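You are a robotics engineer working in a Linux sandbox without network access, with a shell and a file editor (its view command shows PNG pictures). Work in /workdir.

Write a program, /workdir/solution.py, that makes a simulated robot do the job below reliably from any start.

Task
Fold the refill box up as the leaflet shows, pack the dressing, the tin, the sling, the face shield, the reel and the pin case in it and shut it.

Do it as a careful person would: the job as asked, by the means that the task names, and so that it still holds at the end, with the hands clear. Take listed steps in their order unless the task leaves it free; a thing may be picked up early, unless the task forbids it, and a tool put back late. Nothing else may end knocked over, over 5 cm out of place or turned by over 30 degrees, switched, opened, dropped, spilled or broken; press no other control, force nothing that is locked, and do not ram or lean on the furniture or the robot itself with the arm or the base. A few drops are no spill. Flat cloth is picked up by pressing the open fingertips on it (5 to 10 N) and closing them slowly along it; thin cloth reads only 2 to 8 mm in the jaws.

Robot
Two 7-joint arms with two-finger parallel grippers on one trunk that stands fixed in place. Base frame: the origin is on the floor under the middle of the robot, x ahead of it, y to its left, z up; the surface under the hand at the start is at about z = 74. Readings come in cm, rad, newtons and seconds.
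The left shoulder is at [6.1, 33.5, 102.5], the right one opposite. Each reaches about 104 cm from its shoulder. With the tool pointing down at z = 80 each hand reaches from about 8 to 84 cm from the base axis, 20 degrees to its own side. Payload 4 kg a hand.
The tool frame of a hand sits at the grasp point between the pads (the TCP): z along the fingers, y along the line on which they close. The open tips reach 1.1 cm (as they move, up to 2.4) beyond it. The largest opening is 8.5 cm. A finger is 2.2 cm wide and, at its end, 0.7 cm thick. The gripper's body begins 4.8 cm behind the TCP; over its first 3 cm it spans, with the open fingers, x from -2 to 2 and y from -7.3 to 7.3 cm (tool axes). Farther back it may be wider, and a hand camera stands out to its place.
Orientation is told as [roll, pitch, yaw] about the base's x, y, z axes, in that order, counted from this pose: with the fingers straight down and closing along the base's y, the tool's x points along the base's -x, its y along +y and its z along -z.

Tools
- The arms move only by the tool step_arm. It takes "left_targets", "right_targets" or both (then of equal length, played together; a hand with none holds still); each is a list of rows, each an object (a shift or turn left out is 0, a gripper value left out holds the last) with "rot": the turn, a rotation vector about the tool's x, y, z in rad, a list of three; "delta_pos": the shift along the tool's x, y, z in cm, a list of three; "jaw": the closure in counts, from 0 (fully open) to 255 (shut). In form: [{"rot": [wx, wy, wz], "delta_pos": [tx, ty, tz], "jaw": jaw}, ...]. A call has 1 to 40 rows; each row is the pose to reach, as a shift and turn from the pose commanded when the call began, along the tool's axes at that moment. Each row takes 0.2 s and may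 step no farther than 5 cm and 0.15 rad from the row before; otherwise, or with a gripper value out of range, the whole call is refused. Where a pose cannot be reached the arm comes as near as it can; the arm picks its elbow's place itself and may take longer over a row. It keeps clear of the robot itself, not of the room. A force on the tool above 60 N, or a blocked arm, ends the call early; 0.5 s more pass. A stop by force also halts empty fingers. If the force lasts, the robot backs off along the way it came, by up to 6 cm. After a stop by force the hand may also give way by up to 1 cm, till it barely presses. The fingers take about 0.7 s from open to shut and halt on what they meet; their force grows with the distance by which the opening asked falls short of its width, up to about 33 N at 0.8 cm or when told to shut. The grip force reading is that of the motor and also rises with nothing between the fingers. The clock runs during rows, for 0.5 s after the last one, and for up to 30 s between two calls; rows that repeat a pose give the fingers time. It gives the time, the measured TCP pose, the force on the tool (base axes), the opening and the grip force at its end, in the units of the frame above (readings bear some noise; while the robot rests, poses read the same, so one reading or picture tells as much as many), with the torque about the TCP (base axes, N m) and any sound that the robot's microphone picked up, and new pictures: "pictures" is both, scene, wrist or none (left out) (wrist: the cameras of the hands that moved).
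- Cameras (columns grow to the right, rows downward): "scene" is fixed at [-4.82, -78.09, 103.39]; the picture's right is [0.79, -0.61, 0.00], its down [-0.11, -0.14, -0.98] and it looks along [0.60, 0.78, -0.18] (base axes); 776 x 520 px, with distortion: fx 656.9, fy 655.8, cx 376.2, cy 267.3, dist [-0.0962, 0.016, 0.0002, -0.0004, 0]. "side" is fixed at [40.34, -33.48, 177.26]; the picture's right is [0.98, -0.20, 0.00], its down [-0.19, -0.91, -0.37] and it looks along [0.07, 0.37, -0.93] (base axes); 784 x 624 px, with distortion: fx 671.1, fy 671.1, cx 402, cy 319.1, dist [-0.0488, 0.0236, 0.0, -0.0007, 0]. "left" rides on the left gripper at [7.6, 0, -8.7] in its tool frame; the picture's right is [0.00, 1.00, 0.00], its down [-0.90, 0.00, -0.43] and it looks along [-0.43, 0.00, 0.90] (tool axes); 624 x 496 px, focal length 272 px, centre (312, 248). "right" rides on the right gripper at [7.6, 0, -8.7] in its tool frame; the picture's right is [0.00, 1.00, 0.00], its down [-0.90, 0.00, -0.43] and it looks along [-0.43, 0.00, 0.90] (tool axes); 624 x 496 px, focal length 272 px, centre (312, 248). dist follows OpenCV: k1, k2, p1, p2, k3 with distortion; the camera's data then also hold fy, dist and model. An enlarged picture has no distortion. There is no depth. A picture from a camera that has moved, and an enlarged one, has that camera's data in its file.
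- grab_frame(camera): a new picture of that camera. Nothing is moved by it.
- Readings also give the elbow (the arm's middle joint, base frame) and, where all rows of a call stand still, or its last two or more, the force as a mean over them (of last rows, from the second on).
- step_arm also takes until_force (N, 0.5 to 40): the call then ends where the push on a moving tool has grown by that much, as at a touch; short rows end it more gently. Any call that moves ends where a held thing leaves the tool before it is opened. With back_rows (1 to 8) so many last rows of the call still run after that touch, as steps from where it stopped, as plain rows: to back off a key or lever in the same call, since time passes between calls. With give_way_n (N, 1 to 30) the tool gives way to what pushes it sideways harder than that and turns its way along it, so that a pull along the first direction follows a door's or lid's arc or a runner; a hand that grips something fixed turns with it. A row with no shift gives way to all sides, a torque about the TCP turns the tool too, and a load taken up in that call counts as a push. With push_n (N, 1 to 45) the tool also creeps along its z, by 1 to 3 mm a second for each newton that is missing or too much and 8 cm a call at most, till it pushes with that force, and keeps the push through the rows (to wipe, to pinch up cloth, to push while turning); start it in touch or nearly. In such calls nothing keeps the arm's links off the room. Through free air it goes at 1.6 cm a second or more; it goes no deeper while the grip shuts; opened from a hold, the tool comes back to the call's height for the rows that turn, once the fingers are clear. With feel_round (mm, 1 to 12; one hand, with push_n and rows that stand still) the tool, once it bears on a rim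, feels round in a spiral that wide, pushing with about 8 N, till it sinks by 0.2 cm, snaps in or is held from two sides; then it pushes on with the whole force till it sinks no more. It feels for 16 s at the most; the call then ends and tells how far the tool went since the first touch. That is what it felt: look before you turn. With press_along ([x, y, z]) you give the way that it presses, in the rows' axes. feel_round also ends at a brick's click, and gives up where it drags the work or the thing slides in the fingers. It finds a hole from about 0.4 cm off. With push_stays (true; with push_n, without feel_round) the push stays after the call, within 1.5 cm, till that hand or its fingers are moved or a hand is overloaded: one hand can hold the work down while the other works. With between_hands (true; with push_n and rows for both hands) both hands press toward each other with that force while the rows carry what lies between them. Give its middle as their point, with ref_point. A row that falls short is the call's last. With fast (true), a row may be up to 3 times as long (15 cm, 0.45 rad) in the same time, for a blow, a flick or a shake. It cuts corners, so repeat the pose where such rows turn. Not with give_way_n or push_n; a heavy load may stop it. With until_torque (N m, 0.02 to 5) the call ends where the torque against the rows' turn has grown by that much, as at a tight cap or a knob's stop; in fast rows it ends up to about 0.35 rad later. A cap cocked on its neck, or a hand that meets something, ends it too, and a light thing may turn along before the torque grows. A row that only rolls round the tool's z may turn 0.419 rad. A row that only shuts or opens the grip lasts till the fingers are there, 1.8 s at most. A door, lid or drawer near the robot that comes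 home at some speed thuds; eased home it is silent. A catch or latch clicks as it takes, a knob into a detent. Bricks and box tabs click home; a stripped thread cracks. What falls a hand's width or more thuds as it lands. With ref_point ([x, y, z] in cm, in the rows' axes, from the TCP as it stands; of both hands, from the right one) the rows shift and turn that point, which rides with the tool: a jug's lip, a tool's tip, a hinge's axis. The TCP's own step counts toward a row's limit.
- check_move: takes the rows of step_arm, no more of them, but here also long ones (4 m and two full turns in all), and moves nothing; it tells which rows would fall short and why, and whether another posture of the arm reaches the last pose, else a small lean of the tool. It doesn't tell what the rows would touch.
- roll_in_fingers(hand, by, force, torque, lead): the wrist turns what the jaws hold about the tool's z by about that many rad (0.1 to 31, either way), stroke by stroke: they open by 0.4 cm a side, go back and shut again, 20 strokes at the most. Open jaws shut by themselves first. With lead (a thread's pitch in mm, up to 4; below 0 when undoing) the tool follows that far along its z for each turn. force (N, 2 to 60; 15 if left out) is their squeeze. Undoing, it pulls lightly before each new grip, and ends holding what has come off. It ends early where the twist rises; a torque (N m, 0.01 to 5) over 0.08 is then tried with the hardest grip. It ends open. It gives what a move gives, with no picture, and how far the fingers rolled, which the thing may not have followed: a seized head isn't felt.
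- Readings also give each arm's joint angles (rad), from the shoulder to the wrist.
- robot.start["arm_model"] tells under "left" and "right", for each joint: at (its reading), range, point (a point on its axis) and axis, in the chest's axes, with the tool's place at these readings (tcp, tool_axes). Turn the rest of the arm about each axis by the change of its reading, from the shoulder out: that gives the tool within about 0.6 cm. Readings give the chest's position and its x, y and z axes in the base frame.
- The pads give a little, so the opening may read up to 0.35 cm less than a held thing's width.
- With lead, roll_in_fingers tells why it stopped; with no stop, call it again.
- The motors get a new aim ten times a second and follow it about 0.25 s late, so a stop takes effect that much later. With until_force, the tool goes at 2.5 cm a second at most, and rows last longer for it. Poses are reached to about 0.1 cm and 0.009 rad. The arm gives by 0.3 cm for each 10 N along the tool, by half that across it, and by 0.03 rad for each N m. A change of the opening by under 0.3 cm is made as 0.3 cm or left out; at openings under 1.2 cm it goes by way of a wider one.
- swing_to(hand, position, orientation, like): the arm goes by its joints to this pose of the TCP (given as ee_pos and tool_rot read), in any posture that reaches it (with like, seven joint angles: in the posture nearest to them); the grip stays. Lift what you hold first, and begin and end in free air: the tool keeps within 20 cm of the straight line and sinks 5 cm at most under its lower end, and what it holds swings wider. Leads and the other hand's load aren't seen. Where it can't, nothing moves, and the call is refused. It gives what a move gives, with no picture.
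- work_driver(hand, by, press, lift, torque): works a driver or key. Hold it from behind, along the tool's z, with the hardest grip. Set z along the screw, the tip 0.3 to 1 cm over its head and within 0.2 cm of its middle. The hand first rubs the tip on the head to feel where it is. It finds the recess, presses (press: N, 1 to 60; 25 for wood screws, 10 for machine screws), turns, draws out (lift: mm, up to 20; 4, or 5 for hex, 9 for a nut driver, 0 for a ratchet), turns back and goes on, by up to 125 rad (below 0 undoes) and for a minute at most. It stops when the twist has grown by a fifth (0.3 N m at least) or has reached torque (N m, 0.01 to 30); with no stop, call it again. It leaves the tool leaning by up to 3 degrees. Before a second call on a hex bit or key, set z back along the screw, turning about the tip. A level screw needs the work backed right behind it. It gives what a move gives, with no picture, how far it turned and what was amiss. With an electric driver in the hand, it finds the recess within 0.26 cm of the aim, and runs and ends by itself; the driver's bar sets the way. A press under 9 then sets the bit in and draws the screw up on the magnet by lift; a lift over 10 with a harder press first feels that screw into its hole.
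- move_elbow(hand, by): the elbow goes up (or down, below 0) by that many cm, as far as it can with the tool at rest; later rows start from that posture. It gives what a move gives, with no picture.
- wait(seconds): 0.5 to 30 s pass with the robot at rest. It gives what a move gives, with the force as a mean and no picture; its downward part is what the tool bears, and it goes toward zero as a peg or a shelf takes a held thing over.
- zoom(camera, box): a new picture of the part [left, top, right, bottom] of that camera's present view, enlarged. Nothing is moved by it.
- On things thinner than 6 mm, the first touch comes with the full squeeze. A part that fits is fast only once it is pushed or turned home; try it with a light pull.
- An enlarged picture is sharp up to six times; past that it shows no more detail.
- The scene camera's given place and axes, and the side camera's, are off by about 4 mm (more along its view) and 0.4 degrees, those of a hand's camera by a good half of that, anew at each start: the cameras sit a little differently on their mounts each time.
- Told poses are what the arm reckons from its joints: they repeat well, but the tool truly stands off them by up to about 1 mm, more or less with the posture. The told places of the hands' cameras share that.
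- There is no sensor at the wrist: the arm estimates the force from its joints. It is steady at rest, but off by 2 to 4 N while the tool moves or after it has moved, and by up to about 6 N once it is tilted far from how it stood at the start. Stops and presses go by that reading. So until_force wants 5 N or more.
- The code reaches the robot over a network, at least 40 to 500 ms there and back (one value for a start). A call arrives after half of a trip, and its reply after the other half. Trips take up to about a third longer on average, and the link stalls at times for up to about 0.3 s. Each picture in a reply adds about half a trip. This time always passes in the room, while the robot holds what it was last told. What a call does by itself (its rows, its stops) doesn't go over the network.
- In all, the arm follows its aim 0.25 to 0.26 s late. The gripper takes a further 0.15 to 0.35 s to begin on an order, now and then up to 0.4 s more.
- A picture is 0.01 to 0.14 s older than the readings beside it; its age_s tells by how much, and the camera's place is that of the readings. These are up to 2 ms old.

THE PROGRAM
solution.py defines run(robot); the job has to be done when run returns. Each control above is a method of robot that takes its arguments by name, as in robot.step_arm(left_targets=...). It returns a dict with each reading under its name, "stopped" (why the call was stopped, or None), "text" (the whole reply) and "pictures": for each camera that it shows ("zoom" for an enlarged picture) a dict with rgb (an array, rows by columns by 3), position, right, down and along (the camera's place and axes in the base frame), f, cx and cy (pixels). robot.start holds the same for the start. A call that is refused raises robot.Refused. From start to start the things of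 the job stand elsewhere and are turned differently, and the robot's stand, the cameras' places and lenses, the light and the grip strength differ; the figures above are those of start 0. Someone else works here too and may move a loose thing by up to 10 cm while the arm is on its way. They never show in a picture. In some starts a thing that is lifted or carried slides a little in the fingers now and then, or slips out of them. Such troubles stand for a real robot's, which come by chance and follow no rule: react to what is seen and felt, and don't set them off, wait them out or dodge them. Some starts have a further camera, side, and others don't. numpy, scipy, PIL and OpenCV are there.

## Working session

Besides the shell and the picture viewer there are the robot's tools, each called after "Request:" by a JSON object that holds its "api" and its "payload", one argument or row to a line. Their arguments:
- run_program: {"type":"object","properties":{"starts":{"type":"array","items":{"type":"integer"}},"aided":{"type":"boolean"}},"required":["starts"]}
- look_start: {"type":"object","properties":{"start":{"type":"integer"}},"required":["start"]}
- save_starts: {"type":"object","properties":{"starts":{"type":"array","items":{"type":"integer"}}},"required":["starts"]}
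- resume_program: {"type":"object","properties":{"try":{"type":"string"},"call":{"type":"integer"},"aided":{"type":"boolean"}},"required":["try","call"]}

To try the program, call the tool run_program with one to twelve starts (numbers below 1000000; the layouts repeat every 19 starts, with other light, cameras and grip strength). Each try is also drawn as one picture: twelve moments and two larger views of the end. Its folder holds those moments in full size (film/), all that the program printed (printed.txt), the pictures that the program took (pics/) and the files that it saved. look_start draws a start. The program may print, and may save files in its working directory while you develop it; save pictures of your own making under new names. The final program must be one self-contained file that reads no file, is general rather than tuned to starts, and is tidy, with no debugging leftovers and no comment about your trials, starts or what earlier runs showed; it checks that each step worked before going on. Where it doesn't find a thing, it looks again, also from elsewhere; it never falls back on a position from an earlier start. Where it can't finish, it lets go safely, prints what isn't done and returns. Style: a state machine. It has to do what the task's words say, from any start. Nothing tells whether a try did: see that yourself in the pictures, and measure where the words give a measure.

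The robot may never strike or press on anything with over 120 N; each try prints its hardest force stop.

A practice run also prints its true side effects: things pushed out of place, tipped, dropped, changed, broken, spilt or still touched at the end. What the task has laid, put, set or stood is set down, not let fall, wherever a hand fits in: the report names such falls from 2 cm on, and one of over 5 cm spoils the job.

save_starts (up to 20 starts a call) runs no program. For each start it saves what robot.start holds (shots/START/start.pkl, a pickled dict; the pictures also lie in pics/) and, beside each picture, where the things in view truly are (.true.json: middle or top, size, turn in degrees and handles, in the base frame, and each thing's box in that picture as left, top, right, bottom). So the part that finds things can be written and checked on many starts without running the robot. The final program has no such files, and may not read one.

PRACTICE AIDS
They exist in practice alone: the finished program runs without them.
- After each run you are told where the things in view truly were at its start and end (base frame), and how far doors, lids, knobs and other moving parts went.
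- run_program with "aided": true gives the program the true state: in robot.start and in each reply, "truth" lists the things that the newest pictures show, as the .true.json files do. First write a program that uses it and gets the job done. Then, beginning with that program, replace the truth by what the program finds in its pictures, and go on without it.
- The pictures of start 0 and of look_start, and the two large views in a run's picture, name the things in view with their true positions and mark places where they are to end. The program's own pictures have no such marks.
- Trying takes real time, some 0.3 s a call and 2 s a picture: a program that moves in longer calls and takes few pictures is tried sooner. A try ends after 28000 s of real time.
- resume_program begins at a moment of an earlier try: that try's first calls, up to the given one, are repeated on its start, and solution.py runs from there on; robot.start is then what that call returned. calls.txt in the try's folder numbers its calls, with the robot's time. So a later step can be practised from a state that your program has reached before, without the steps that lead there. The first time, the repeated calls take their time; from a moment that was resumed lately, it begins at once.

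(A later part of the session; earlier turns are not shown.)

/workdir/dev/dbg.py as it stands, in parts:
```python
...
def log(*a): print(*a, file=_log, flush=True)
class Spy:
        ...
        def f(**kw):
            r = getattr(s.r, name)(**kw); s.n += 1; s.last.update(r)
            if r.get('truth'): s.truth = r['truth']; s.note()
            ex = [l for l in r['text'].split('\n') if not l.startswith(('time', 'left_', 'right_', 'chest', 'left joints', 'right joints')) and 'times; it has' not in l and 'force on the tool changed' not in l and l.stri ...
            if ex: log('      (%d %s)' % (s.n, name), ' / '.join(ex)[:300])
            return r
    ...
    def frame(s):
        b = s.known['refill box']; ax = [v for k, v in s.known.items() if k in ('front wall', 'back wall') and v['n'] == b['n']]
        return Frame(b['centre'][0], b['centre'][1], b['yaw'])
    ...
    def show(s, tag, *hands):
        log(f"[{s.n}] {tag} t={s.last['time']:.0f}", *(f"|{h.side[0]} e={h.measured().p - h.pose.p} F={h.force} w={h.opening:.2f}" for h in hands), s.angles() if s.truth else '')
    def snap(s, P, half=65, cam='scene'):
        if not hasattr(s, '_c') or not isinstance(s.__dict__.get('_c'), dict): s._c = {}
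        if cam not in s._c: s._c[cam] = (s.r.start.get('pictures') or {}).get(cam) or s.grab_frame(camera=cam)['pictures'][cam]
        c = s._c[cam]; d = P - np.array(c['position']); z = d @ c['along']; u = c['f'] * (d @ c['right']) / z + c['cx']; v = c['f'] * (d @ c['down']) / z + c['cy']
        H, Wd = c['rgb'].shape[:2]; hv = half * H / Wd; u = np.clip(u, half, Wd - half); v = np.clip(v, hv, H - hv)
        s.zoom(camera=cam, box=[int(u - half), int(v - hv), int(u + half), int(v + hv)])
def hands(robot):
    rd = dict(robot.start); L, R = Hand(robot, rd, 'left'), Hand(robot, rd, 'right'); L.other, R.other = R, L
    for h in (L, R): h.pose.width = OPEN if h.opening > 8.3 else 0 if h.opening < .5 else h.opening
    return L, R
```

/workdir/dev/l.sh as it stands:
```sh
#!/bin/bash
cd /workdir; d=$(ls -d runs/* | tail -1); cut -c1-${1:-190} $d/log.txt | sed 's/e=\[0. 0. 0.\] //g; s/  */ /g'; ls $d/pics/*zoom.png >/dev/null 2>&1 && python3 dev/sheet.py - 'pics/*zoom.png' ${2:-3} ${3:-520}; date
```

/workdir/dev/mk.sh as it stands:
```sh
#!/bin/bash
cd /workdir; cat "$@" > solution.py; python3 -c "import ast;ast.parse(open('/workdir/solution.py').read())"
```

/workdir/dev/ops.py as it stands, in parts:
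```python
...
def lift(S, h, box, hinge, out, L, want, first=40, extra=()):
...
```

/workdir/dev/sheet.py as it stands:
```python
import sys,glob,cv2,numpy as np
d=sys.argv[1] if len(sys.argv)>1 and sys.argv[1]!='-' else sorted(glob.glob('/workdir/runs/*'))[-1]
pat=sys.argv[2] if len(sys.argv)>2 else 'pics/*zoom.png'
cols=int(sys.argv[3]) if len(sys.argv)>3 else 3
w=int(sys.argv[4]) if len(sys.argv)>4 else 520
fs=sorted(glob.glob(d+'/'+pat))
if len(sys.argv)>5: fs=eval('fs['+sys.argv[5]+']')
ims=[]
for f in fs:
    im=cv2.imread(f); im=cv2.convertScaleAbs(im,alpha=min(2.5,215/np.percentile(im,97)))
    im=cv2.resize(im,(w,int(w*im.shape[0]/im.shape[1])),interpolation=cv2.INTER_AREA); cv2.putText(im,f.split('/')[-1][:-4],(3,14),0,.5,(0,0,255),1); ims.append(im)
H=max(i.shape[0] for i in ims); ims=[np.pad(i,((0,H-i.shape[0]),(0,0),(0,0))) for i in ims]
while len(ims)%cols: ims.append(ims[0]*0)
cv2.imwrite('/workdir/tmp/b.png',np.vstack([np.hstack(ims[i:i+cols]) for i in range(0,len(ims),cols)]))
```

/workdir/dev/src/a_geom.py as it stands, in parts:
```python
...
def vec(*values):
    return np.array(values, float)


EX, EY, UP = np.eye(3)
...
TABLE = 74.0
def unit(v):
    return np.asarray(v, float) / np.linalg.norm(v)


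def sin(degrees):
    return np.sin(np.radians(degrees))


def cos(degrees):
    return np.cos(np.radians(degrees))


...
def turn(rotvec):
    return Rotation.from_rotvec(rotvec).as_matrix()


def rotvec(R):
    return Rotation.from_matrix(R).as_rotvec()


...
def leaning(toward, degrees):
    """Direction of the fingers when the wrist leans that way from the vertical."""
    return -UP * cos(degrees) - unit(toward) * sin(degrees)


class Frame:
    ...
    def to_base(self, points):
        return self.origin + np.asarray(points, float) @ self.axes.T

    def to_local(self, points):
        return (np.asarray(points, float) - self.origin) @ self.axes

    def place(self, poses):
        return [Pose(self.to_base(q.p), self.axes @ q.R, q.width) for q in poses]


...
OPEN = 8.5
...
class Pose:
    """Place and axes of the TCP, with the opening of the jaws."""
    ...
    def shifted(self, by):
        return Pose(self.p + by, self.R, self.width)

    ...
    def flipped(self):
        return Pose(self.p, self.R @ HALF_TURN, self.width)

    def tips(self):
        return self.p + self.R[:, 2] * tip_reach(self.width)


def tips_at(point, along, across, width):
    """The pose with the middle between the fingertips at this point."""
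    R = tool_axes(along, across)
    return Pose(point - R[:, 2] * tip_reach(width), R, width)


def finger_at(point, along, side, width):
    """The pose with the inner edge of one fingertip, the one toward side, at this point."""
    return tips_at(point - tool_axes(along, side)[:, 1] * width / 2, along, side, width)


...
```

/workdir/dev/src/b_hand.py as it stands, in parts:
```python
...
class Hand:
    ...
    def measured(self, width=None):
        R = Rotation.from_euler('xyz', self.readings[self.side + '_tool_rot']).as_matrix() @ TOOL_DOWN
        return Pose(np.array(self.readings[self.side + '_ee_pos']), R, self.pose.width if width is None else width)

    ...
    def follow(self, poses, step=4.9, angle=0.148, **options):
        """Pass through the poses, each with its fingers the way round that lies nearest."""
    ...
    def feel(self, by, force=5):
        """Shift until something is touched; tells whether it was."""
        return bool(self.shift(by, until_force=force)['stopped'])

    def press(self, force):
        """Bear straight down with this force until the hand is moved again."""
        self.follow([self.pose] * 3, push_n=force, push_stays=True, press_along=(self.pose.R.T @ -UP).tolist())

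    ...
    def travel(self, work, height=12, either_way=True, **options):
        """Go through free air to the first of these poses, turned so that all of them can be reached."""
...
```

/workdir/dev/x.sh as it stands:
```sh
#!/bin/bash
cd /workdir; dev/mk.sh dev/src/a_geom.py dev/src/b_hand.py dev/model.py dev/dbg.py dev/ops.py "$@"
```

View /workdir/tmp/b.png

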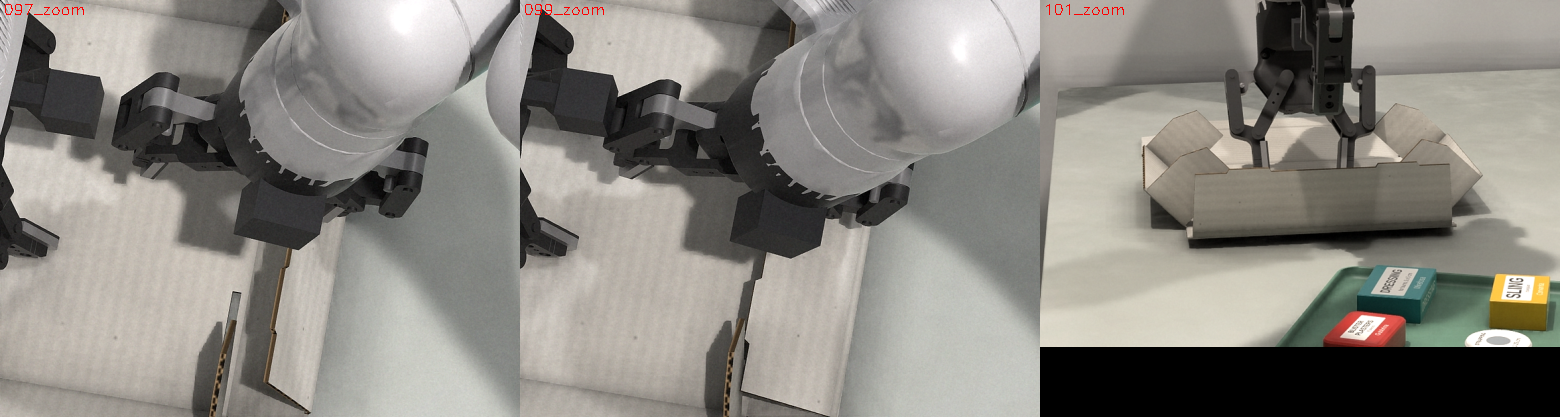

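```bash
cd /workdir && cat >> dev/ops.py <<'EOF'

def preroll(S, h, box):
    L = 5.05
    at, d, z0 = lift(S, h, box, vec(0, -12.9, 0), -EY, L, 12, first=55)
    F = lambda y, z, lean=4, w=OPEN: box.place([finger_at(vec(0, y - d, z + z0), leaning(-EY, lean), -EY, w)])[0]
    h.follow([at(L * cos(a) + d - .7, z0 + max(.1, L * sin(a) - 1.0), np.interp(a, [37, 80], [OPEN, 4])) for a in (15, 26, 37, 48, 59, 70, 80)]); S.show('  80', h)
    h.follow([F(-12.2, 4.0, w=4), F(-11, 3.6, w=4)]); S.show('  p1', h)
    h.follow([F(-10, 2.8, w=4), F(-9.5, 1.8, w=4)]); S.show('  p2', h)
    h.follow([F(-9.3, 1.0, w=4)] + [F(-9.3, .2, w=4)] * 8); S.show('  p3', h); S.snap(box.to_base(vec(-6, -8, 2)), 65)
    h.follow([F(-9.5, 2, w=4), F(-11.5, 4, w=4), F(-14.5, 4.5, w=4), F(-15, 8, w=OPEN)]); S.show('  back'); S.snap(box.to_base(vec(-6, -8, 2)), 65)

def fwset(S, h, box):
    at, d, z0 = lift(S, h, box, vec(0, -7.66, 0), -EY, 5.1, 12, first=45)
    h.follow([at(7, 9)]); S.show('  set', h); S.snap(box.to_base(vec(-6, -8, 2)), 65)
EOF
cat > dev/e10.py <<'EOF'
def run(robot):
    S = Spy(robot); L, R = hands(S); box = S.frame()
    preroll(S, R, S.frame())
    fwset(S, R, S.frame())
EOF
dev/x.sh dev/e10.py; sed -n 60,70p runs/018_start10/calls.txt | cut -c1-150
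```

```text
60 129.0 s step_arm
61 131.0 s step_arm
62 132.5 s step_arm
63 135.7 s step_arm
64 142.4 s step_arm
65 144.1 s step_arm
66 146.1 s step_arm
67 150.8 s step_arm
68 152.4 s step_arm
69 153.7 s step_arm
70 155.3 s step_arm
```

Request:
{"api": "resume_program", "payload": {
  "try": "018_start10",
  "call": 66,
  "aided": true
}}

```text
start 10: the program crashed; ended at 168 s after 13 calls; force stops 0; side effects: rf is still touched; picture: runs/019_start10/film.png
truly, at the start (base frame, cm): refill box middle [51.7, 18.5, 74.1], turned -1.0 degrees; dressing middle [55.0, -10.3, 75.3], turned 68.0 degrees; refill box inside top [51.7, 18.7, 74.3], turned -1.0 degrees; tin middle [51.2, -18.8, 75.3], turned 61.0 degrees; sling middle [62.9, -13.7, 75.4], turned 71.0 degrees; face shield middle [70.8, -17.2, 75.3], turned 63.0 degrees; reel middle [59.1, -22.3, 75.2], turned 64.0 degrees; pin case middle [66.9, -25.8, 75.2], turned 67.0 degrees; refill box left front ear middle [38.5, 8.4, 74.1], turned to -0.0 degrees (shut 90.0, open 0.0); refill tray middle [61.0, -18.0, 74.6], turned 66.0 degrees; refill box front wall middle [51.6, 8.4, 74.1], turned to -0.0 degrees (shut 90.0, open 0.0); refill box left side middle [38.6, 18.7, 74.1], turned to 0.0 degrees (shut 90.0, open 0.0); refill box wall top middle [51.6, 5.6, 74.1], turned to -0.0 degrees (shut 90.0, open 0.0); refill box inner wall middle [51.5, 2.9, 74.1], turned to -0.0 degrees (shut 90.0, open 0.0); refill box left back ear middle [38.8, 28.7, 74.1], turned to 0.0 degrees (shut 90.0, open 0.0); refill box back wall middle [51.9, 28.6, 74.1], turned to -0.0 degrees (shut 90.0, open 0.0)
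truly, at the end (base frame, cm): refill box middle [52.7, 18.8, 74.1], turned -2.0 degrees; dressing middle [55.0, -10.3, 75.3], turned 68.0 degrees; refill box inside top [52.7, 19.0, 74.3], turned -2.0 degrees; tin middle [51.2, -18.8, 75.3], turned 61.0 degrees; sling middle [62.9, -13.7, 75.4], turned 71.0 degrees; face shield middle [70.8, -17.2, 75.3], turned 63.0 degrees; reel middle [59.1, -22.3, 75.2], turned 64.0 degrees; pin case middle [66.9, -25.8, 75.2], turned 67.0 degrees; refill box back wall middle [53.0, 28.9, 74.2], turned to 0.0 degrees (shut 90.0, open 0.0); refill box inner wall middle [52.4, 9.1, 74.9], turned to 38.2 degrees (shut 90.0, open 0.0); refill box wall top middle [52.3, 6.5, 74.4], turned to 135.3 degrees (shut 90.0, open 0.0); refill box front wall middle [52.4, 8.7, 74.1], turned to -0.0 degrees (shut 90.0, open 0.0); refill box right back ear middle [63.5, 25.9, 77.8], turned to 88.3 degrees (shut 90.0, open 0.0); refill box left back ear middle [42.4, 26.5, 77.8], turned to 88.2 degrees (shut 90.0, open 0.0); refill box left front ear middle [42.0, 11.7, 78.0], turned to 88.0 degrees (shut 90.0, open 0.0); refill box right front ear middle [62.9, 11.1, 78.0], turned to 88.3 degrees (shut 90.0, open 0.0)
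truly, parts that move: refill box left front ear turns from 90 (shut) to 0 (open) degrees: -0 at the start, -0 to 172 on the way, 88 at the end; refill box front wall turns from 90 (shut) to 0 (open) degrees: -0 at the start, -0 to 13.2 on the way, -0 at the end; refill box left side turns from 90 (shut) to 0 (open) degrees: 0 at the start, 0 to 91.9 on the way, 46.3 at the end; refill box wall top turns from 90 (shut) to 0 (open) degrees: -0 at the start, -0 to 139.1 on the way, 135.3 at the end; refill box inner wall turns from 90 (shut) to 0 (open) degrees: -0 at the start, -0 to 51.9 on the way, 38.2 at the end; refill box left back ear turns from 90 (shut) to 0 (open) degrees: 0 at the start, 0 to 172 on the way, 88.2 at the end; refill box back wall turns from 90 (shut) to 0 (open) degrees: -0 at the start, -0 to -0 on the way, 0 at the end; refill box right side turns from 90 (shut) to 0 (open) degrees: 0 at the start, 0 to 92 on the way, 46.3 at the end
Traceback (most recent call last):
  File "solution.py", line 415, in run
    fwset(S, R, S.frame())
    ~~~~~^^^^^^^^^^^^^^^^^
  File "solution.py", line 410, in fwset
    at, d, z0 = lift(S, h, box, vec(0, -7.66, 0), -EY, 5.1, 12, first=45)
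                ~~~~^^^^^^^^^^^^^^^^^^^^^^^^^^^^^^^^^^^^^^^^^^^^^^^^^^^^^
  File "solution.py", line 361, in lift
    h.travel([at(L + .8, 1.2), at(L / 2, L * .8), at(0, L - 1)] + [f(at) for f in extra]); S.show('lift: room=%.1f q=%s' % (h.planned, h.joints), h)
    ~~~~~~~~^^^^^^^^^^^^^^^^^^^^^^^^^^^^^^^^^^^^^^^^^^^^^^^^^^^^^^^^^^^^^^^^^^^^^^^^^^^^^
  File "solution.py", line 293, in travel
    raise Trouble(f'no free way for the {self.side} hand')
<run_path>.Trouble: no free way for the right hand
```

```bash
cd /workdir && dev/l.sh 200 3 520
```

```text
[1] lift: room=1.6 q=[ 0.48 0.96 -0.32 1.33 0.28 0.85 -0.88] t=151 |r e=[ 0.05 -0.13 -0.01] F=[-0.2 1.3 1.4] w=8.52 LBE=88 LFE=88 LS=46? RBE=88 RFE=88 RS=46? box=[52.6, 18.7, 74.1],-2,0
[3] z0=0.12 pre=1.02 e=-0.13 f=12.5 t=154 |r e=[ 0.2 -0.9 -0.1] F=[ -1.8 -12.4 3.7] w=8.56 LBE=88 LFE=88 LS=46? RBE=88 RFE=88 RS=46? box=[52.6, 18.7, 74.1],-2,0
[4] first t=155 |r e=[ 0.28 -0.56 0.35] F=[-0.6 -9.3 8.5] w=8.56 IW=36 LBE=88 LFE=88 LS=46? RBE=88 RFE=88 RS=46? WT=24 box=[52.7, 18.8, 74.1],-2,0
[6] 80 t=159 |r e=[ 0.13 -0.21 0.03] F=[-0.6 -4. 2.8] w=4.08 FW=13 IW=44 LBE=88 LFE=88 LS=46? RBE=88 RFE=88 RS=46? WT=27 box=[52.7, 18.8, 74.1],-2,0
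[7] p1 t=160 |r e=[ 0.13 -0.29 -0.02] F=[-2.2 -4.6 2.9] w=4.08 FW=10 IW=52 LBE=88 LFE=88 LS=46? RBE=88 RFE=88 RS=46? WT=62 box=[52.7, 18.8, 74.1],-2,0
[8] p2 t=162 |r e=[ 0.19 -0.16 0.08] F=[ 0.2 -3.3 3.9] w=4.04 FW=1 IW=47 LBE=88 LFE=88 LS=46? RBE=88 RFE=88 RS=46? WT=111 box=[52.7, 18.8, 74.1],-2,0
[9] p3 t=164 |r e=[0.2 0.15 0.44] F=[-0.7 -1. 7.1] w=4.04 IW=43 LBE=88 LFE=88 LS=46? RBE=88 RFE=89 RS=46? WT=138 box=[52.7, 18.8, 74.1],-2,0
[12] back t=168 IW=38 LBE=88 LFE=88 LS=46? RBE=88 RFE=88 RS=46? WT=135 box=[52.7, 18.8, 74.1],-2,0
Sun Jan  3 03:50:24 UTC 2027
```

View /workdir/tmp/b.png

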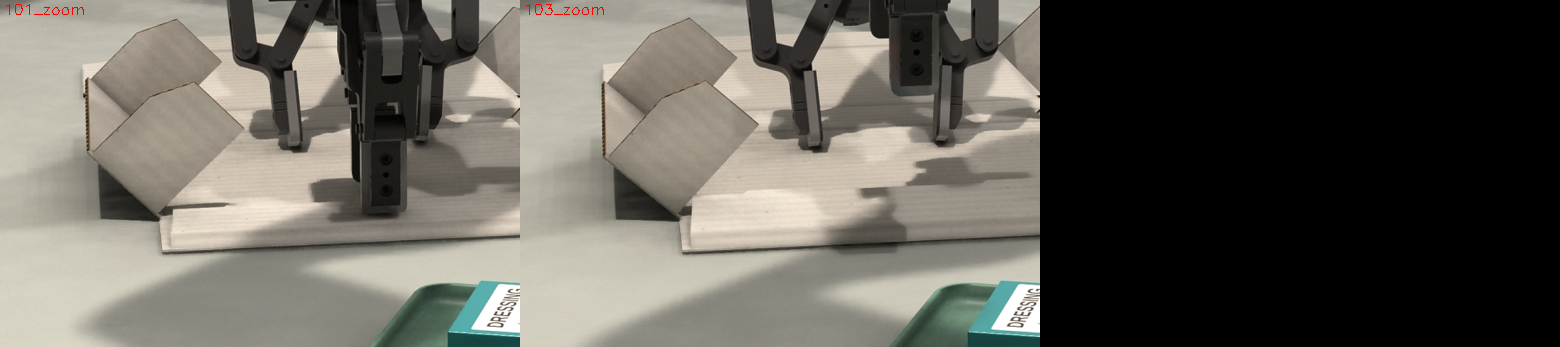

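```bash
cd /workdir && cat > dev/ops.py <<'EOF'
def hold(S, h, box, x, y, toward, lean, width=OPEN, force=38):
    toward = unit(toward); across = np.cross(UP, toward)
    P = box.place([tips_at(vec(x, y, 1.8), leaning(toward, lean), across, width)])[0]
    if P.R[2, 0] < 0: P = P.flipped()
    h.travel([P], either_way=False); S.show('hold: room=%.1f q=%s' % (h.planned, h.joints), h)
    h.feel(-3 * UP, 6)
    h.press(force); S.show('  held %s' % box.to_local(h.measured().tips()), h)

def release(h, up=3):
    try: h.follow([h.pose.shifted(up * UP)])
    except Trouble as e: log(e)
    h.pose = h.measured()

def park(h, box):
    s = 1 if h.side == 'left' else -1
    p = h.pose.p; h.follow([Pose(vec(p[0], p[1], max(p[2], TABLE + 13)), h.pose.R, h.pose.width), Pose(vec(np.clip(p[0], 40, 55), box.y + s * 24, TABLE + 16), h.pose.R, h.pose.width)])

def lift(S, h, box, hinge, out, L, want, first=40, extra=(), back=True):
    z = leaning(out, 4)
    def at(x, zz, w=OPEN, s=0 * UP): return box.place([finger_at(hinge + out * x + UP * zz + s, z, out, w)])[0]
    h.travel([at(L + .8, 1.2), at(L * cos(first), L * sin(first))] + [f(at) for f in extra]); S.show('lift: room=%.1f q=%s' % (h.planned, h.joints), h)
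    p0 = h.pose
    h.feel(-2.2 * UP); z0 = 1.2 + (h.pose.p - p0.p)[2] + .02
    x = L - .085 * want
    for i in range(4):
        h.follow([at(x, z0)] * 2); f = h.force @ box.axes @ out
        e = L + .8 + (box.axes.T @ (h.measured().p - p0.p)) @ out
        S.show('  z0=%.2f pre=%.2f e=%.2f f=%.1f' % (z0, L - x, e - L, f), h)
        if f > want - 1.5: break
        x -= min(.7, (want - f) * .12)
    d = e - L
    h.follow([at(x - L + L * cos(a), z0 + L * sin(a) - a / 200) for a in np.linspace(0, first, int(first / 11) + 2)[1:]]); S.show('  first', h)
    if back: h.follow([at(L * cos(first) + d + 1, z0 + L * sin(first)), at(e + .5, z0 + 1.2), at(e + .4, z0 + .1)])
    return at, d, z0

def crease(S, h, box, hinge, out, L, want, over=180, dwell=8, slide=0 * UP, narrow=OPEN):
    r2 = L - .9 if L < 5 else 4
    at, d, z0 = lift(S, h, box, hinge, out, L, want, extra=[lambda at: at(-r2 / 2, r2, narrow, slide * .6), lambda at: at(-r2, .4, narrow, slide)])
    arc = lambda r, a: at(r * cos(a) + d * .5, r * sin(a) + z0 + .25, narrow, slide * np.clip((a - 96) / 40, 0, 1))
    h.follow([at(L * cos(a) + d - .7, z0 + max(.1, L * sin(a) - 1.0), np.interp(a, [50, 90], [OPEN, narrow])) for a in (15, 26, 37, 48, 59, 70, 80, 90)]
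             + [arc(r2, a) for a in np.linspace(112, over, 6)] + [arc(r2, over)] * dwell); S.show('  over', h)
    h.follow([arc(r2, a) for a in np.linspace(over, 70, 4)[1:]] + [arc(r2 + 3, 70)]); S.show('  back')

def side(S, h, box, sx, y, back=True):
    L = 5.0
    at, d, z0 = lift(S, h, box, vec(sx * 10.66, y, 0), sx * EX, L, 13, extra=[lambda at: at(0, 4)])
    h.follow([at(L * cos(a) + d - .7, z0 + max(.1, L * sin(a) - 1.0)) for a in (15, 26, 37, 48, 59, 70)] + [at(d + .4, 4)] + [at(d - .3, 4)] * 3); S.show('  up', h)
    if back: h.follow([at(d + 4.6, 3.6), at(d + 4.6, 9)]); S.show('  back')

def preroll(S, h, box):
    L = 5.05
    at, d, z0 = lift(S, h, box, vec(0, -12.9, 0), -EY, L, 12, first=50, extra=[lambda at: at(-3.6, .5, 4)])
    F = lambda y, z, lean=4, w=4: box.place([finger_at(vec(0, y - d, z + z0), leaning(-EY, lean), -EY, w)])[0]
    h.follow([at(L * cos(a) + d - .7, z0 + max(.1, L * sin(a) - 1.0), np.interp(a, [37, 80], [OPEN, 4])) for a in (15, 26, 37, 48, 59, 70, 80)]
             + [F(-12.2, 4.0), F(-11, 3.6), F(-10, 2.8), F(-9.5, 1.8), F(-9.3, 1.0)] + [F(-9.3, .2)] * 10); S.show('  p3', h)
    h.follow([F(-9.5, 2), F(-11.5, 4), F(-14.5, 4.5), F(-15, 8, w=OPEN)]); S.show('  back')

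def fwset(S, h, box):
    at, d, z0 = lift(S, h, box, vec(0, -7.66, 0), -EY, 5.2, 12, first=68, back=False)
    h.follow([at(6.5, 4), at(7, 9)]); S.show('  set', h)

def straddle(S, h, box):
    along = unit(-UP + EX * .27 - EY * .25)
    P = lambda z: box.place([finger_at(vec(11.3, 2.5, z), along, EX, 8)])[0]
    h.follow([P(3.6)], step=.7, angle=.06); S.show('  straddle', h)
    h.feel(-2.5 * UP, 7); S.show('  touch %s' % box.to_local(h.measured().tips()), h)
    h.press(35); S.show('  held %s' % box.to_local(h.measured().tips()), h)

def corner(box, x, y, z, theta, lean, w):
    u = vec(cos(theta), -sin(theta), 0); v = np.cross(UP, u)
    return box.place([finger_at(vec(x, y, z) - 1.1 * v, leaning(u, lean), u, w)])[0]

def diagonal(S, h, box):
    C = lambda *a: corner(box, *a)
    sn = lambda: S.snap(box.to_base(vec(-5, -6, 3)), 70)
    a = [C(-11.0, -13.3, 1.0, 60, 9, OPEN), C(-10.0, -13.3, 1.0, 60, 9, OPEN), C(-8.6, -13.3, 1.8, 60, 9, OPEN), C(-7.2, -13.3, 2.1, 60, 9, OPEN), C(-6.2, -13.3, 2.1, 60, 9, OPEN), C(-6.2, -13.3, 1.2, 60, 9, OPEN)]
    b = [C(-6.2, -7.66 - 5.3 * cos(t) + .3, 5.0 * sin(t) - 1.4, 60, np.interp(t, [30, 90], [9, 0]), OPEN) for t in np.linspace(32, 90, 7)]
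    c = [C(-6.2, -7.5, 3.5, 60, 22, OPEN), C(-5, -7.5, 3.5, 90, 24, OPEN)]
    d = [C(-5, -7.5, z, 90, l, w) for z, l, w in ((3.7, 28, 4.6), (2.3, 19, 3.9), (2.0, 8, 2.5), (2.0, 0, 1.4))]
    h.travel(a + b + c + d); S.show('diag: room=%.1f q=%s' % (h.planned, h.joints), h); sn()
    h.follow(a[1:], step=1); S.show(' a', h); sn()
    h.follow(b, step=1); S.show(' b', h); sn()
    h.follow(c[:1], angle=.07); S.show(' c1', h); sn()
    h.follow(c[1:]); S.show(' c2', h)
    for i, q in enumerate(d):
        h.follow(smooth(h.pose, q, 5) + [q]); S.show(' d%d' % i, h); sn()

def smooth(a, b, n):
    b = b if b.R[:, 1] @ a.R[:, 1] > 0 else b.flipped()
    spin = rotvec(a.R.T @ b.R)
    return [Pose(a.p + (b.p - a.p) * t, a.R @ turn(spin * t), a.width + (b.width - a.width) * t) for t in np.arange(1, n + 1) / n]
EOF
cat > dev/e11.py <<'EOF'
def run(robot):
    S = Spy(robot); L, R = hands(S); box = S.frame()
    ear = lambda h, sx, sy: crease(S, h, S.frame(), vec(sx * (13.8 if sy > 0 else 12.9), sy * 7.33, 0), sy * EY, 5.78, 8, over=172, dwell=0, narrow=5)
    hold(S, R, box, -1.5, -1.5, vec(-.6, -.8, 0), 30, width=6)
    ear(L, 1, -1); ear(L, 1, 1); ear(L, -1, 1)
    park(L, box); release(R); park(R, box)
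    hold(S, L, S.frame(), 2, 4, vec(.3, 1, 0), 25, width=6)
    ear(R, -1, -1)
    preroll(S, R, S.frame())
    fwset(S, R, S.frame())
    side(S, R, S.frame(), -1, -1)
    park(R, box); release(L); park(L, box)
    hold(S, R, S.frame(), -6, -1, vec(-1, -.3, 0), 20, width=5)
    side(S, L, S.frame(), 1, 2.5, back=False)
    straddle(S, L, S.frame())
    release(R)
    diagonal(S, R, S.frame())
EOF
dev/x.sh dev/e11.py && python3 dev/fake.py 10; grep -h room tmp/log.txt | cut -c1-90
```

```text
Traceback (most recent call last):
  File "/workdir/dev/fake.py", line 31, in <module>
    M.run(Fake(int(sys.argv[1]), M))
    ~~~~~^^^^^^^^^^^^^^^^^^^^^^^^^^^
  File "/workdir/solution.py", line 435, in run
    hold(S, R, box, -1.5, -1.5, vec(-.6, -.8, 0), 30, width=6)
    ~~~~^^^^^^^^^^^^^^^^^^^^^^^^^^^^^^^^^^^^^^^^^^^^^^^^^^^^^^
  File "/workdir/solution.py", line 345, in hold
    h.travel([P], either_way=False); S.show('hold: room=%.1f q=%s' % (h.planned, h.joints), h)
    ~~~~~~~~^^^^^^^^^^^^^^^^^^^^^^^
  File "/workdir/solution.py", line 293, in travel
    raise Trouble(f'no free way for the {self.side} hand')
solution.Trouble: no free way for the right hand
```

```bash
cd /workdir && sed -i 's/^    hold(S, R, box, -1.5, -1.5/    park(L, box)\n&/' dev/e11.py && dev/x.sh dev/e11.py && python3 dev/fake.py 10 2>&1 | tail -12; grep -h room tmp/log.txt | cut -c1-90
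```

```text
  File "/workdir/solution.py", line 442, in run
    fwset(S, R, S.frame())
    ~~~~~^^^^^^^^^^^^^^^^^
  File "/workdir/solution.py", line 399, in fwset
    at, d, z0 = lift(S, h, box, vec(0, -7.66, 0), -EY, 5.2, 12, first=68, back=False)
                ~~~~^^^^^^^^^^^^^^^^^^^^^^^^^^^^^^^^^^^^^^^^^^^^^^^^^^^^^^^^^^^^^^^^^
  File "/workdir/solution.py", line 361, in lift
    h.travel([at(L + .8, 1.2), at(L * cos(first), L * sin(first))] + [f(at) for f in extra]); S.show('lift: room=%.1f q=%s' % (h.planned, h.joints), h)
    ~~~~~~~~^^^^^^^^^^^^^^^^^^^^^^^^^^^^^^^^^^^^^^^^^^^^^^^^^^^^^^^^^^^^^^^^^^^^^^^^^^^^^^^^
  File "/workdir/solution.py", line 293, in travel
    raise Trouble(f'no free way for the {self.side} hand')
solution.Trouble: no free way for the right hand
[2] hold: room=16.4 q=[ 0.73  0.88 -0.16  1.65  0.57  0.12 -0.44] t=7 |r e=[0. 0. 0.] F=[0
[5] lift: room=4.8 q=[ 0.48  1.06  0.13  1.02 -0.05  1.08 -0.37] t=15 |l e=[0. 0. 0.] F=[0
[15] lift: room=6.3 q=[ 0.06  0.97  0.04  1.25 -0.13  0.93  0.05] t=31 |l e=[ 0. -0.  0.] 
[25] lift: room=2.3 q=[ 0.53  0.65  0.63  2.29 -1.    0.52 -2.2 ] t=51 |l e=[0. 0. 0.] F=[
[38] hold: room=19.8 q=[-0.34  0.94 -0.49  1.57 -0.04  0.84  1.91] t=79 |l e=[-0.  0. -0.]
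[41] lift: room=2.6 q=[ 0.73  0.84 -0.25  1.6   0.23  0.68 -1.09] t=84 |r e=[0. 0. 0.] F=[
[51] lift: room=3.4 q=[ 0.51  0.94 -0.26  1.36  0.21  0.83 -0.82] t=100 |r e=[ 0. -0.  0.]
```

```bash
cd /workdir && sed -i 's/hold(S, L, S.frame(), 2, 4, vec(.3, 1, 0), 25, width=6)/hold(S, L, S.frame(), 3, 4.5, vec(.4, 1, 0), 30, width=5)/' dev/e11.py && sed -i 's/lift(S, h, box, vec(0, -7.66, 0), -EY, 5.2/lift(S, h, box, vec(-2.5, -7.66, 0), -EY, 5.2/' dev/ops.py && dev/x.sh dev/e11.py && python3 dev/fake.py 10 2>&1 | tail -12; grep -h room tmp/log.txt | cut -c1-90
```

```text
[2] hold: room=16.4 q=[ 0.73  0.88 -0.16  1.65  0.57  0.12 -0.44] t=7 |r e=[0. 0. 0.] F=[0
[5] lift: room=4.8 q=[ 0.48  1.06  0.13  1.02 -0.05  1.08 -0.37] t=15 |l e=[0. 0. 0.] F=[0
[15] lift: room=6.3 q=[ 0.06  0.97  0.04  1.25 -0.13  0.93  0.05] t=31 |l e=[ 0. -0.  0.] 
[25] lift: room=2.3 q=[ 0.53  0.65  0.63  2.29 -1.    0.52 -2.2 ] t=51 |l e=[0. 0. 0.] F=[
[38] hold: room=21.7 q=[-0.38  1.02 -0.52  1.44 -0.04  0.99  2.03] t=79 |l e=[-0.  0. -0.]
[41] lift: room=4.7 q=[ 0.73  0.84 -0.25  1.6   0.23  0.68 -1.09] t=84 |r e=[0. 0. 0.] F=[
[51] lift: room=5.1 q=[ 0.51  0.94 -0.26  1.36  0.21  0.83 -0.82] t=100 |r e=[ 0. -0.  0.]
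[61] lift: room=2.6 q=[ 0.62  0.97 -0.25  1.29  0.21  0.86 -0.91] t=118 |r e=[0. 0. 0.] F=
[69] lift: room=2.7 q=[ 1.1   0.97  0.17  1.26 -0.1   0.89 -2.53] t=131 |r e=[0. 0. 0.] F=
[82] hold: room=18.1 q=[ 0.97  0.9  -0.09  1.43  0.55  0.61 -1.17] t=153 |r e=[0. 0. 0.] F
[85] lift: room=1.5 q=[ 0.1   1.02 -0.21  1.16  0.19  1.05  1.27] t=158 |l e=[0. 0. 0.] F=
[98] diag: room=2.1 q=[ 0.27  1.12 -1.06  1.62  1.01  0.95  2.04] t=182 |r e=[0. 0. 0.] F=
```

Request:
{"api": "run_program", "payload": {
  "starts": [10],
  "aided": true
}}

```text
start 10: the program ran to its end; ended at 194 s after 94 calls; force stops 0; side effects: rf is still touched; rf front is still touched; rf inner is still touched; rf right side is still touched; picture: runs/020_start10/film.png
truly, at the start (base frame, cm): refill box middle [51.7, 18.5, 74.1], turned -1.0 degrees; dressing middle [55.0, -10.3, 75.3], turned 68.0 degrees; refill box inside top [51.7, 18.7, 74.3], turned -1.0 degrees; tin middle [51.2, -18.8, 75.3], turned 61.0 degrees; sling middle [62.9, -13.7, 75.4], turned 71.0 degrees; face shield middle [70.8, -17.2, 75.3], turned 63.0 degrees; reel middle [59.1, -22.3, 75.2], turned 64.0 degrees; pin case middle [66.9, -25.8, 75.2], turned 67.0 degrees; refill box left front ear middle [38.5, 8.4, 74.1], turned to -0.0 degrees (shut 90.0, open 0.0); refill tray middle [61.0, -18.0, 74.6], turned 66.0 degrees; refill box front wall middle [51.6, 8.4, 74.1], turned to -0.0 degrees (shut 90.0, open 0.0); refill box left side middle [38.6, 18.7, 74.1], turned to 0.0 degrees (shut 90.0, open 0.0); refill box wall top middle [51.6, 5.6, 74.1], turned to -0.0 degrees (shut 90.0, open 0.0); refill box inner wall middle [51.5, 2.9, 74.1], turned to -0.0 degrees (shut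 90.0, open 0.0); refill box left back ear middle [38.8, 28.7, 74.1], turned to 0.0 degrees (shut 90.0, open 0.0); refill box back wall middle [51.9, 28.6, 74.1], turned to -0.0 degrees (shut 90.0, open 0.0)
truly, at the end (base frame, cm): refill box middle [51.7, 19.2, 74.1], turned 0.0 degrees; dressing middle [55.0, -10.3, 75.3], turned 68.0 degrees; refill box inside top [51.7, 19.4, 74.3], turned 0.0 degrees; tin middle [51.2, -18.8, 75.3], turned 61.0 degrees; sling middle [62.9, -13.7, 75.4], turned 71.0 degrees; face shield middle [70.8, -17.2, 75.3], turned 63.0 degrees; reel middle [59.1, -22.3, 75.2], turned 64.0 degrees; pin case middle [66.9, -25.8, 75.2], turned 67.0 degrees; refill box left front ear middle [44.0, 11.9, 76.6], turned to 88.7 degrees (shut 90.0, open 0.0); refill box right side middle [62.3, 19.2, 76.6], turned to 91.9 degrees (shut 90.0, open 0.0); refill box right back ear middle [59.6, 26.6, 76.5], turned to 88.2 degrees (shut 90.0, open 0.0); refill box inner wall middle [51.7, 12.9, 78.7], turned to 80.6 degrees (shut 90.0, open 0.0); refill box wall top middle [51.7, 10.5, 79.2], turned to 43.4 degrees (shut 90.0, open 0.0); refill box front wall middle [51.7, 11.0, 76.5], turned to 75.3 degrees (shut 90.0, open 0.0); refill box left side middle [41.1, 19.3, 76.6], turned to 89.8 degrees (shut 90.0, open 0.0); refill box right front ear middle [59.3, 11.8, 76.5], turned to 89.2 degrees (shut 90.0, open 0.0)
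truly, parts that move: refill box left front ear turns from 90 (shut) to 0 (open) degrees: -0 at the start, -0 to 172 on the way, 88.7 at the end; refill box front wall turns from 90 (shut) to 0 (open) degrees: -0 at the start, -0 to 86.6 on the way, 75.3 at the end; refill box left side turns from 90 (shut) to 0 (open) degrees: 0 at the start, 0 to 92 on the way, 89.8 at the end; refill box wall top turns from 90 (shut) to 0 (open) degrees: -0 at the start, -0 to 142.2 on the way, 43.4 at the end; refill box inner wall turns from 90 (shut) to 0 (open) degrees: -0 at the start, -0 to 80.6 on the way, 80.6 at the end; refill box left back ear turns from 90 (shut) to 0 (open) degrees: 0 at the start, 0 to 172 on the way, 88.6 at the end; refill box back wall turns from 90 (shut) to 0 (open) degrees: -0 at the start, -0 to -0 on the way, 0 at the end; refill box left lid wing turns from 90 (shut) to 0 (open) degrees: 0 at the start, 0 to 0 on the way, 0 at the end
```

```bash
cd /workdir && dev/l.sh 200 3 520 | sed 's/[LR][BF]E=8[89]?* //g'
```

```text
[2] hold: room=16.4 q=[ 0.74 0.87 -0.14 1.65 0.54 0.11 -0.41] t=8 |r e=[-0. 0.04 -0.02] F=[1. 0.7 1.9] w=6.04 box=[51.7, 18.5, 74.1],-1,0
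[4] held [-1.4 -1.32 0.79] t=11 |r F=[-3.8 -6.3 23.8] w=6.44 box=[51.8, 18.6, 74.1],-1,0
[5] lift: room=1.6 q=[ 0.2 1.14 -0.58 1. 0.63 1.19 2.4 ] t=16 |l e=[ 0.01 0.15 -0. ] F=[-0.1 -0.9 -0.7] w=8.52 box=[51.8, 18.7, 74.1],-1,0
[7] z0=-0.02 pre=0.68 e=-0.42 f=5.4 t=19 |l e=[ 0.07 -0.26 0.13] F=[ 1.8 -5.4 0. ] w=8.52 RFE=2 box=[51.9, 18.9, 74.1],0,0
[8] z0=-0.02 pre=1.00 e=-0.54 f=7.8 t=20 |l e=[ 0.11 -0.45 0.12] F=[ 3.2 -7.9 -0.6] w=8.52 RFE=2 box=[51.9, 19.0, 74.1],0,0
[9] first t=22 |l e=[ 0.07 -0.33 0.3 ] F=[ 0.2 -5.8 2.6] w=8.52 RFE=40 box=[51.9, 19.0, 74.1],0,0
[11] over t=27 |l e=[ 0.01 0.03 -0.06] F=[ 0. -0.9 0.8] w=5.04 RFE=172 box=[51.9, 19.1, 74.1],0,0
[12] back t=29 box=[51.9, 19.1, 74.1],0,0
[13] lift: room=3.0 q=[-0.27 1.07 -0.64 1.23 0.58 1.02 2.74] t=32 |l e=[-0.02 0.01 -0.06] F=[0.8 0.8 0.8] w=8.52 box=[51.9, 19.1, 74.1],0,0
[15] z0=-0.02 pre=0.68 e=-0.25 f=5.1 t=35 |l e=[ 0.06 0.43 -0.05] F=[-0.6 5.1 -0.4] w=8.52 box=[51.9, 19.0, 74.1],0,0
[16] z0=-0.02 pre=1.03 e=-0.27 f=8.2 t=36 |l e=[ 0.08 0.76 -0.07] F=[ 0.1 8.2 -0.4] w=8.56 box=[51.9, 19.0, 74.1],0,0
[17] first t=38 |l e=[0.09 0.52 0.26] F=[-1.2 6.8 6. ] w=8.56 RBE=43 box=[51.9, 19.0, 74.1],0,0
[19] over t=43 |l e=[ 0.01 0.04 -0. ] F=[-0.5 -1.2 1.5] w=5.04 RBE=172 box=[51.9, 19.0, 74.1],0,0
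[20] back t=45 box=[51.9, 19.0, 74.1],0,0
[21] lift: room=2.0 q=[-0.32 0.66 -0.52 2.25 0.71 0.38 2.36] t=48 |l e=[-0.09 -0.06 0.04] F=[-0.6 0.4 0.3] w=8.52 box=[51.9, 19.0, 74.1],0,0
[23] z0=-0.01 pre=0.68 e=-0.22 f=11.3 t=52 |l e=[0.01 0.46 0. ] F=[-0.2 11.3 -0.7] w=8.56 box=[51.9, 19.0, 74.1],0,0
[24] first t=53 |l e=[-0.03 0.34 0.12] F=[-0.2 7.1 4.2] w=8.56 LBE=42 box=[51.9, 19.0, 74.1],0,0
[26] over t=58 |l e=[-0.03 -0.05 0.01] F=[0.9 0.5 2.6] w=5.08 LBE=172 box=[51.9, 19.0, 74.1],0,0
[27] back t=60 box=[51.9, 19.0, 74.1],0,0
 (29 step_arm) stopped in row 1 (right hand): the held thing left the tool; the commanded pose is now the measured one
the right hand was stopped: stopped in row 1 (right hand): the held thing left the tool; the commanded pose is now the measured one
[31] hold: room=21.8 q=[-0.47 1.08 -0.71 1.45 0.15 0.98 1.87] t=69 |l e=[ 0.01 -0.08 -0.14] F=[-2.4 0.5 0.6] w=5.04 box=[51.6, 18.6, 74.2],0,0
[33] held [3.11 4.42 0.65] t=73 |l F=[-7.3 2.8 32. ] w=5.44 box=[51.6, 18.6, 74.1],0,0
[34] lift: room=4.8 q=[ 0.76 0.84 -0.2 1.6 0.17 0.67 -1.02] t=77 |r e=[ 0.08 -0.09 -0.06] F=[-0.4 0.9 0.5] w=8.48 box=[51.7, 18.6, 74.1],0,0
[36] z0=0.11 pre=0.68 e=-0.02 f=10.3 t=80 |r e=[ 0.08 -0.66 -0.1 ] F=[ -0.5 -10.3 4.3] w=8.56 box=[51.7, 18.6, 74.1],0,0
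[37] first t=82 |r e=[ 0.06 -0.51 0.19] F=[-1.6 -9. 7.5] w=8.56 LFE=40 box=[51.7, 18.7, 74.1],0,0
[39] over t=87 |r e=[ 0.04 0.03 -0.01] F=[-0.9 -0.4 2.9] w=5.04 LFE=172 box=[51.7, 18.7, 74.1],0,0
[40] back t=88 box=[51.7, 18.7, 74.1],0,0
[41] lift: room=5.3 q=[ 0.55 0.94 -0.2 1.34 0.14 0.83 -0.75] t=91 |r e=[ 0.1 0.02 -0.01] F=[0.1 1.8 0.6] w=8.52 box=[51.7, 18.7, 74.1],0,0
[43] z0=0.14 pre=1.02 e=-0.10 f=11.8 t=94 |r e=[ 0.11 -0.92 -0.12] F=[ -0.9 -11.8 4.8] w=8.56 box=[51.7, 18.7, 74.1],0,0
[44] first t=96 |r e=[ 0.15 -0.73 0.31] F=[ -1.4 -11.6 9.8] w=8.56 IW=31 WT=23 box=[51.7, 18.7, 74.1],0,0
[46] p3 t=102 |r e=[0.16 0.01 0.4 ] F=[-0.1 -0.6 7.4] w=4.08 IW=39 WT=142 box=[51.7, 18.7, 74.1],0,0
[47] back t=104 IW=22 WT=78 box=[51.7, 18.7, 74.1],0,0
[48] lift: room=2.7 q=[ 0.65 0.96 -0.18 1.28 0.13 0.85 -0.84] t=107 |r e=[-0.04 0.09 -0.12] F=[-0.6 0.3 0.3] w=8.48 IW=22 WT=78 box=[51.8, 18.7, 74.1],0,0
[50] z0=0.14 pre=1.02 e=-0.26 f=9.9 t=110 |r e=[ 0.04 -0.76 -0.08] F=[-2.7 -9.9 4.5] w=8.56 IW=22 WT=85 box=[51.8, 18.7, 74.1],0,0
[51] z0=0.14 pre=1.27 e=-0.30 f=13.1 t=111 |r e=[ 0.05 -0.97 -0.11] F=[ -3.5 -13.1 5.9] w=8.56 IW=22 WT=87 box=[51.8, 18.7, 74.1],0,0
[52] first t=113 |r e=[ 0.07 -0.26 0.13] F=[-0.8 -3.6 4.4] w=8.52 FW=79 IW=22 WT=80 box=[51.8, 18.7, 74.1],0,0
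[53] set t=116 |r e=[ 0.01 -0. 0.1 ] F=[0.4 0.9 0.1] w=8.48 FW=37 IW=22 WT=78 box=[51.8, 18.7, 74.1],0,0
[54] lift: room=2.8 q=[ 1.14 0.97 0.25 1.26 -0.18 0.9 -2.46] t=120 |r e=[-0.02 0.06 0.21] F=[-0.9 0.1 1.3] w=8.48 FW=37 IW=22? WT=78? box=[51.8, 18.7, 74.1],0,0
[56] z0=0.10 pre=1.10 e=-0.36 f=10.1 t=123 |r e=[-0.75 -0.03 -0.08] F=[-10.1 -1.7 3.2] w=8.56 FW=37 IW=22 WT=78? box=[51.9, 18.7, 74.1],0,0
[57] z0=0.10 pre=1.45 e=-0.40 f=13.7 t=124 |r e=[-1.06 -0.03 -0.1 ] F=[-13.7 -2.1 3.4] w=8.56 FW=37 IW=22 WT=78? box=[52.0, 18.7, 74.1],0,0
[58] first t=126 |r e=[-0.84 -0.07 0.07] F=[-13.1 -3.5 5.1] w=8.56 FW=37 IW=22 LS=41 WT=78? box=[52.1, 18.7, 74.1],0,0
[60] up t=130 |r e=[-0.28 0.04 -0.03] F=[-5.8 0. 2. ] w=8.52 FW=37 IW=22 LS=92 WT=78? box=[52.1, 18.7, 74.1],0,0
[61] back t=132 FW=37? IW=22 LS=46 WT=78? box=[52.1, 18.6, 74.1],0,0
 (63 step_arm) stopped in row 1 (left hand): the held thing left the tool; the commanded pose is now the measured one
the left hand was stopped: stopped in row 1 (left hand): the held thing left the tool; the commanded pose is now the measured one
[65] hold: room=17.9 q=[ 1.02 0.9 -0.01 1.43 0.43 0.59 -1.06] t=143 |r e=[ 0.02 -0.09 -0.07] F=[ 0.9 -0.3 1.2] w=5.00 FW=36 IW=22 LS=46 WT=78 box=[52.0, 18.6, 74.2]
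[67] held [-5.98 -0.92 0.65] t=146 |r F=[-5.2 -6.1 26.3] w=5.32 FW=34 IW=22 LS=46 WT=78 box=[52.0, 18.7, 74.1],0,0
[68] lift: room=1.6 q=[ 0.01 1.05 -0.39 1.15 0.37 1.08 1.15] t=149 |l e=[-0.06 -0.08 0.05] F=[-0.3 -0.7 -0.5] w=8.52 FW=34 IW=22 LS=46 WT=78? box=[52.1, 18.7, 74.1],0
[70] z0=-0.02 pre=1.10 e=-0.31 f=12.1 t=152 |l e=[0.8 0.1 0.26] F=[12.1 -1.7 -0.9] w=8.56 FW=34 IW=22 LS=46 RS=4 WT=78? box=[52.0, 18.8, 74.1],0,0
[71] first t=153 |l e=[0.56 0.16 0.28] F=[8.7 0.4 3. ] w=8.56 FW=34 IW=22 LFE=87 LS=46 RS=44 WT=78? box=[52.0, 18.8, 74.1],1,0
[73] up t=158 |l e=[ 0.44 0.1 -0.07] F=[ 8.4 -1.1 -3.8] w=8.52 FW=34 IW=22 LFE=87 LS=46 RS=92 WT=78? box=[52.0, 18.9, 74.1],1,0
[74] straddle t=160 |l e=[0.09 0.02 0.04] F=[ 1.4 -1.2 1.6] w=8.08 FW=34 IW=22? LFE=87 LS=46 RS=87 WT=78? box=[52.0, 18.9, 74.1],1,0
[75] touch [7.55 2.29 1.6 ] t=162 |l F=[ 2.1 -1.1 2.1] w=8.08 FW=34 IW=22? LFE=87 LS=46 RS=90 WT=78? box=[52.0, 18.9, 74.1],1,0
[76] held [7.67 2.1 0.38] t=164 |l F=[ 2.2 -2.4 10.9] w=8.44 FW=34 IW=22? LFE=87 LS=46 RS=92 WT=78? box=[52.0, 18.9, 74.1],1,0
 (77 step_arm) stopped in row 1 (right hand): the held thing left the tool; the commanded pose is now the measured one
the right hand was stopped: stopped in row 1 (right hand): the held thing left the tool; the commanded pose is now the measured one
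[78] diag: room=1.8 q=[ 0.28 1.1 -1.01 1.6 0.95 0.93 2.13] t=171 |r e=[-0.01 0.07 0.06] F=[0.9 1.6 0.9] w=8.48 FW=33 IW=22? LFE=85 LS=46 RS=92 WT=77 box=[52.0, 18.9, 74.
[80] a t=174 |r e=[-0.28 0.1 0.14] F=[-4.9 -0.1 4.4] w=8.52 FW=33 IW=21 LS=92 RS=92 WT=77 box=[52.0, 18.9, 74.1],1,0
[82] b t=177 |r e=[-0.14 -0.22 0.02] F=[-4.2 -4.2 3.2] w=8.56 FW=86 IW=21 LFE=90 LS=92 RFE=90 RS=92 WT=77 box=[52.0, 19.2, 74.1],0,0
[84] c1 t=180 |r e=[ 0.1 -0.18 -0.07] F=[ 0.2 -2.5 0.2] w=8.52 FW=81 IW=21 LS=84 RS=92 WT=70 box=[51.9, 19.3, 74.1],-1,0
[86] c2 t=182 |r e=[-0.02 -0.05 0.03] F=[-1.5 -4.1 0.3] w=8.52 FW=81 IW=21 LFE=90 LS=83 RS=92 WT=67 box=[51.9, 19.4, 74.1],-1,0
[87] d0 t=184 |r e=[ 0.06 -0.08 -0.25] F=[ 1.6 -1.4 -5.4] w=5.84 FW=69 IW=34 LFE=86 LS=83 RS=92 WT=66 box=[51.8, 19.4, 74.2],-1,0
[89] d1 t=187 |r e=[-0.02 0.23 0.82] F=[-2.6 -2. 8.3] w=5.60 FW=69 IW=40 LS=88 RS=92 WT=71 box=[51.8, 19.5, 74.1],-1,0
[91] d2 t=190 |r e=[-0.05 0.71 0.95] F=[-1.2 3.1 9.2] w=5.52 FW=72 IW=54 LS=90 RS=92 WT=65 box=[51.8, 19.5, 74.1],-1,0
[93] d3 t=193 |r e=[0.04 0.85 0.83] F=[1.6 7.7 5.8] w=5.24 FW=75 IW=80 LS=90 RS=92 WT=43 box=[51.7, 19.3, 74.1],0,0
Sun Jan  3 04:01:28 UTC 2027
```

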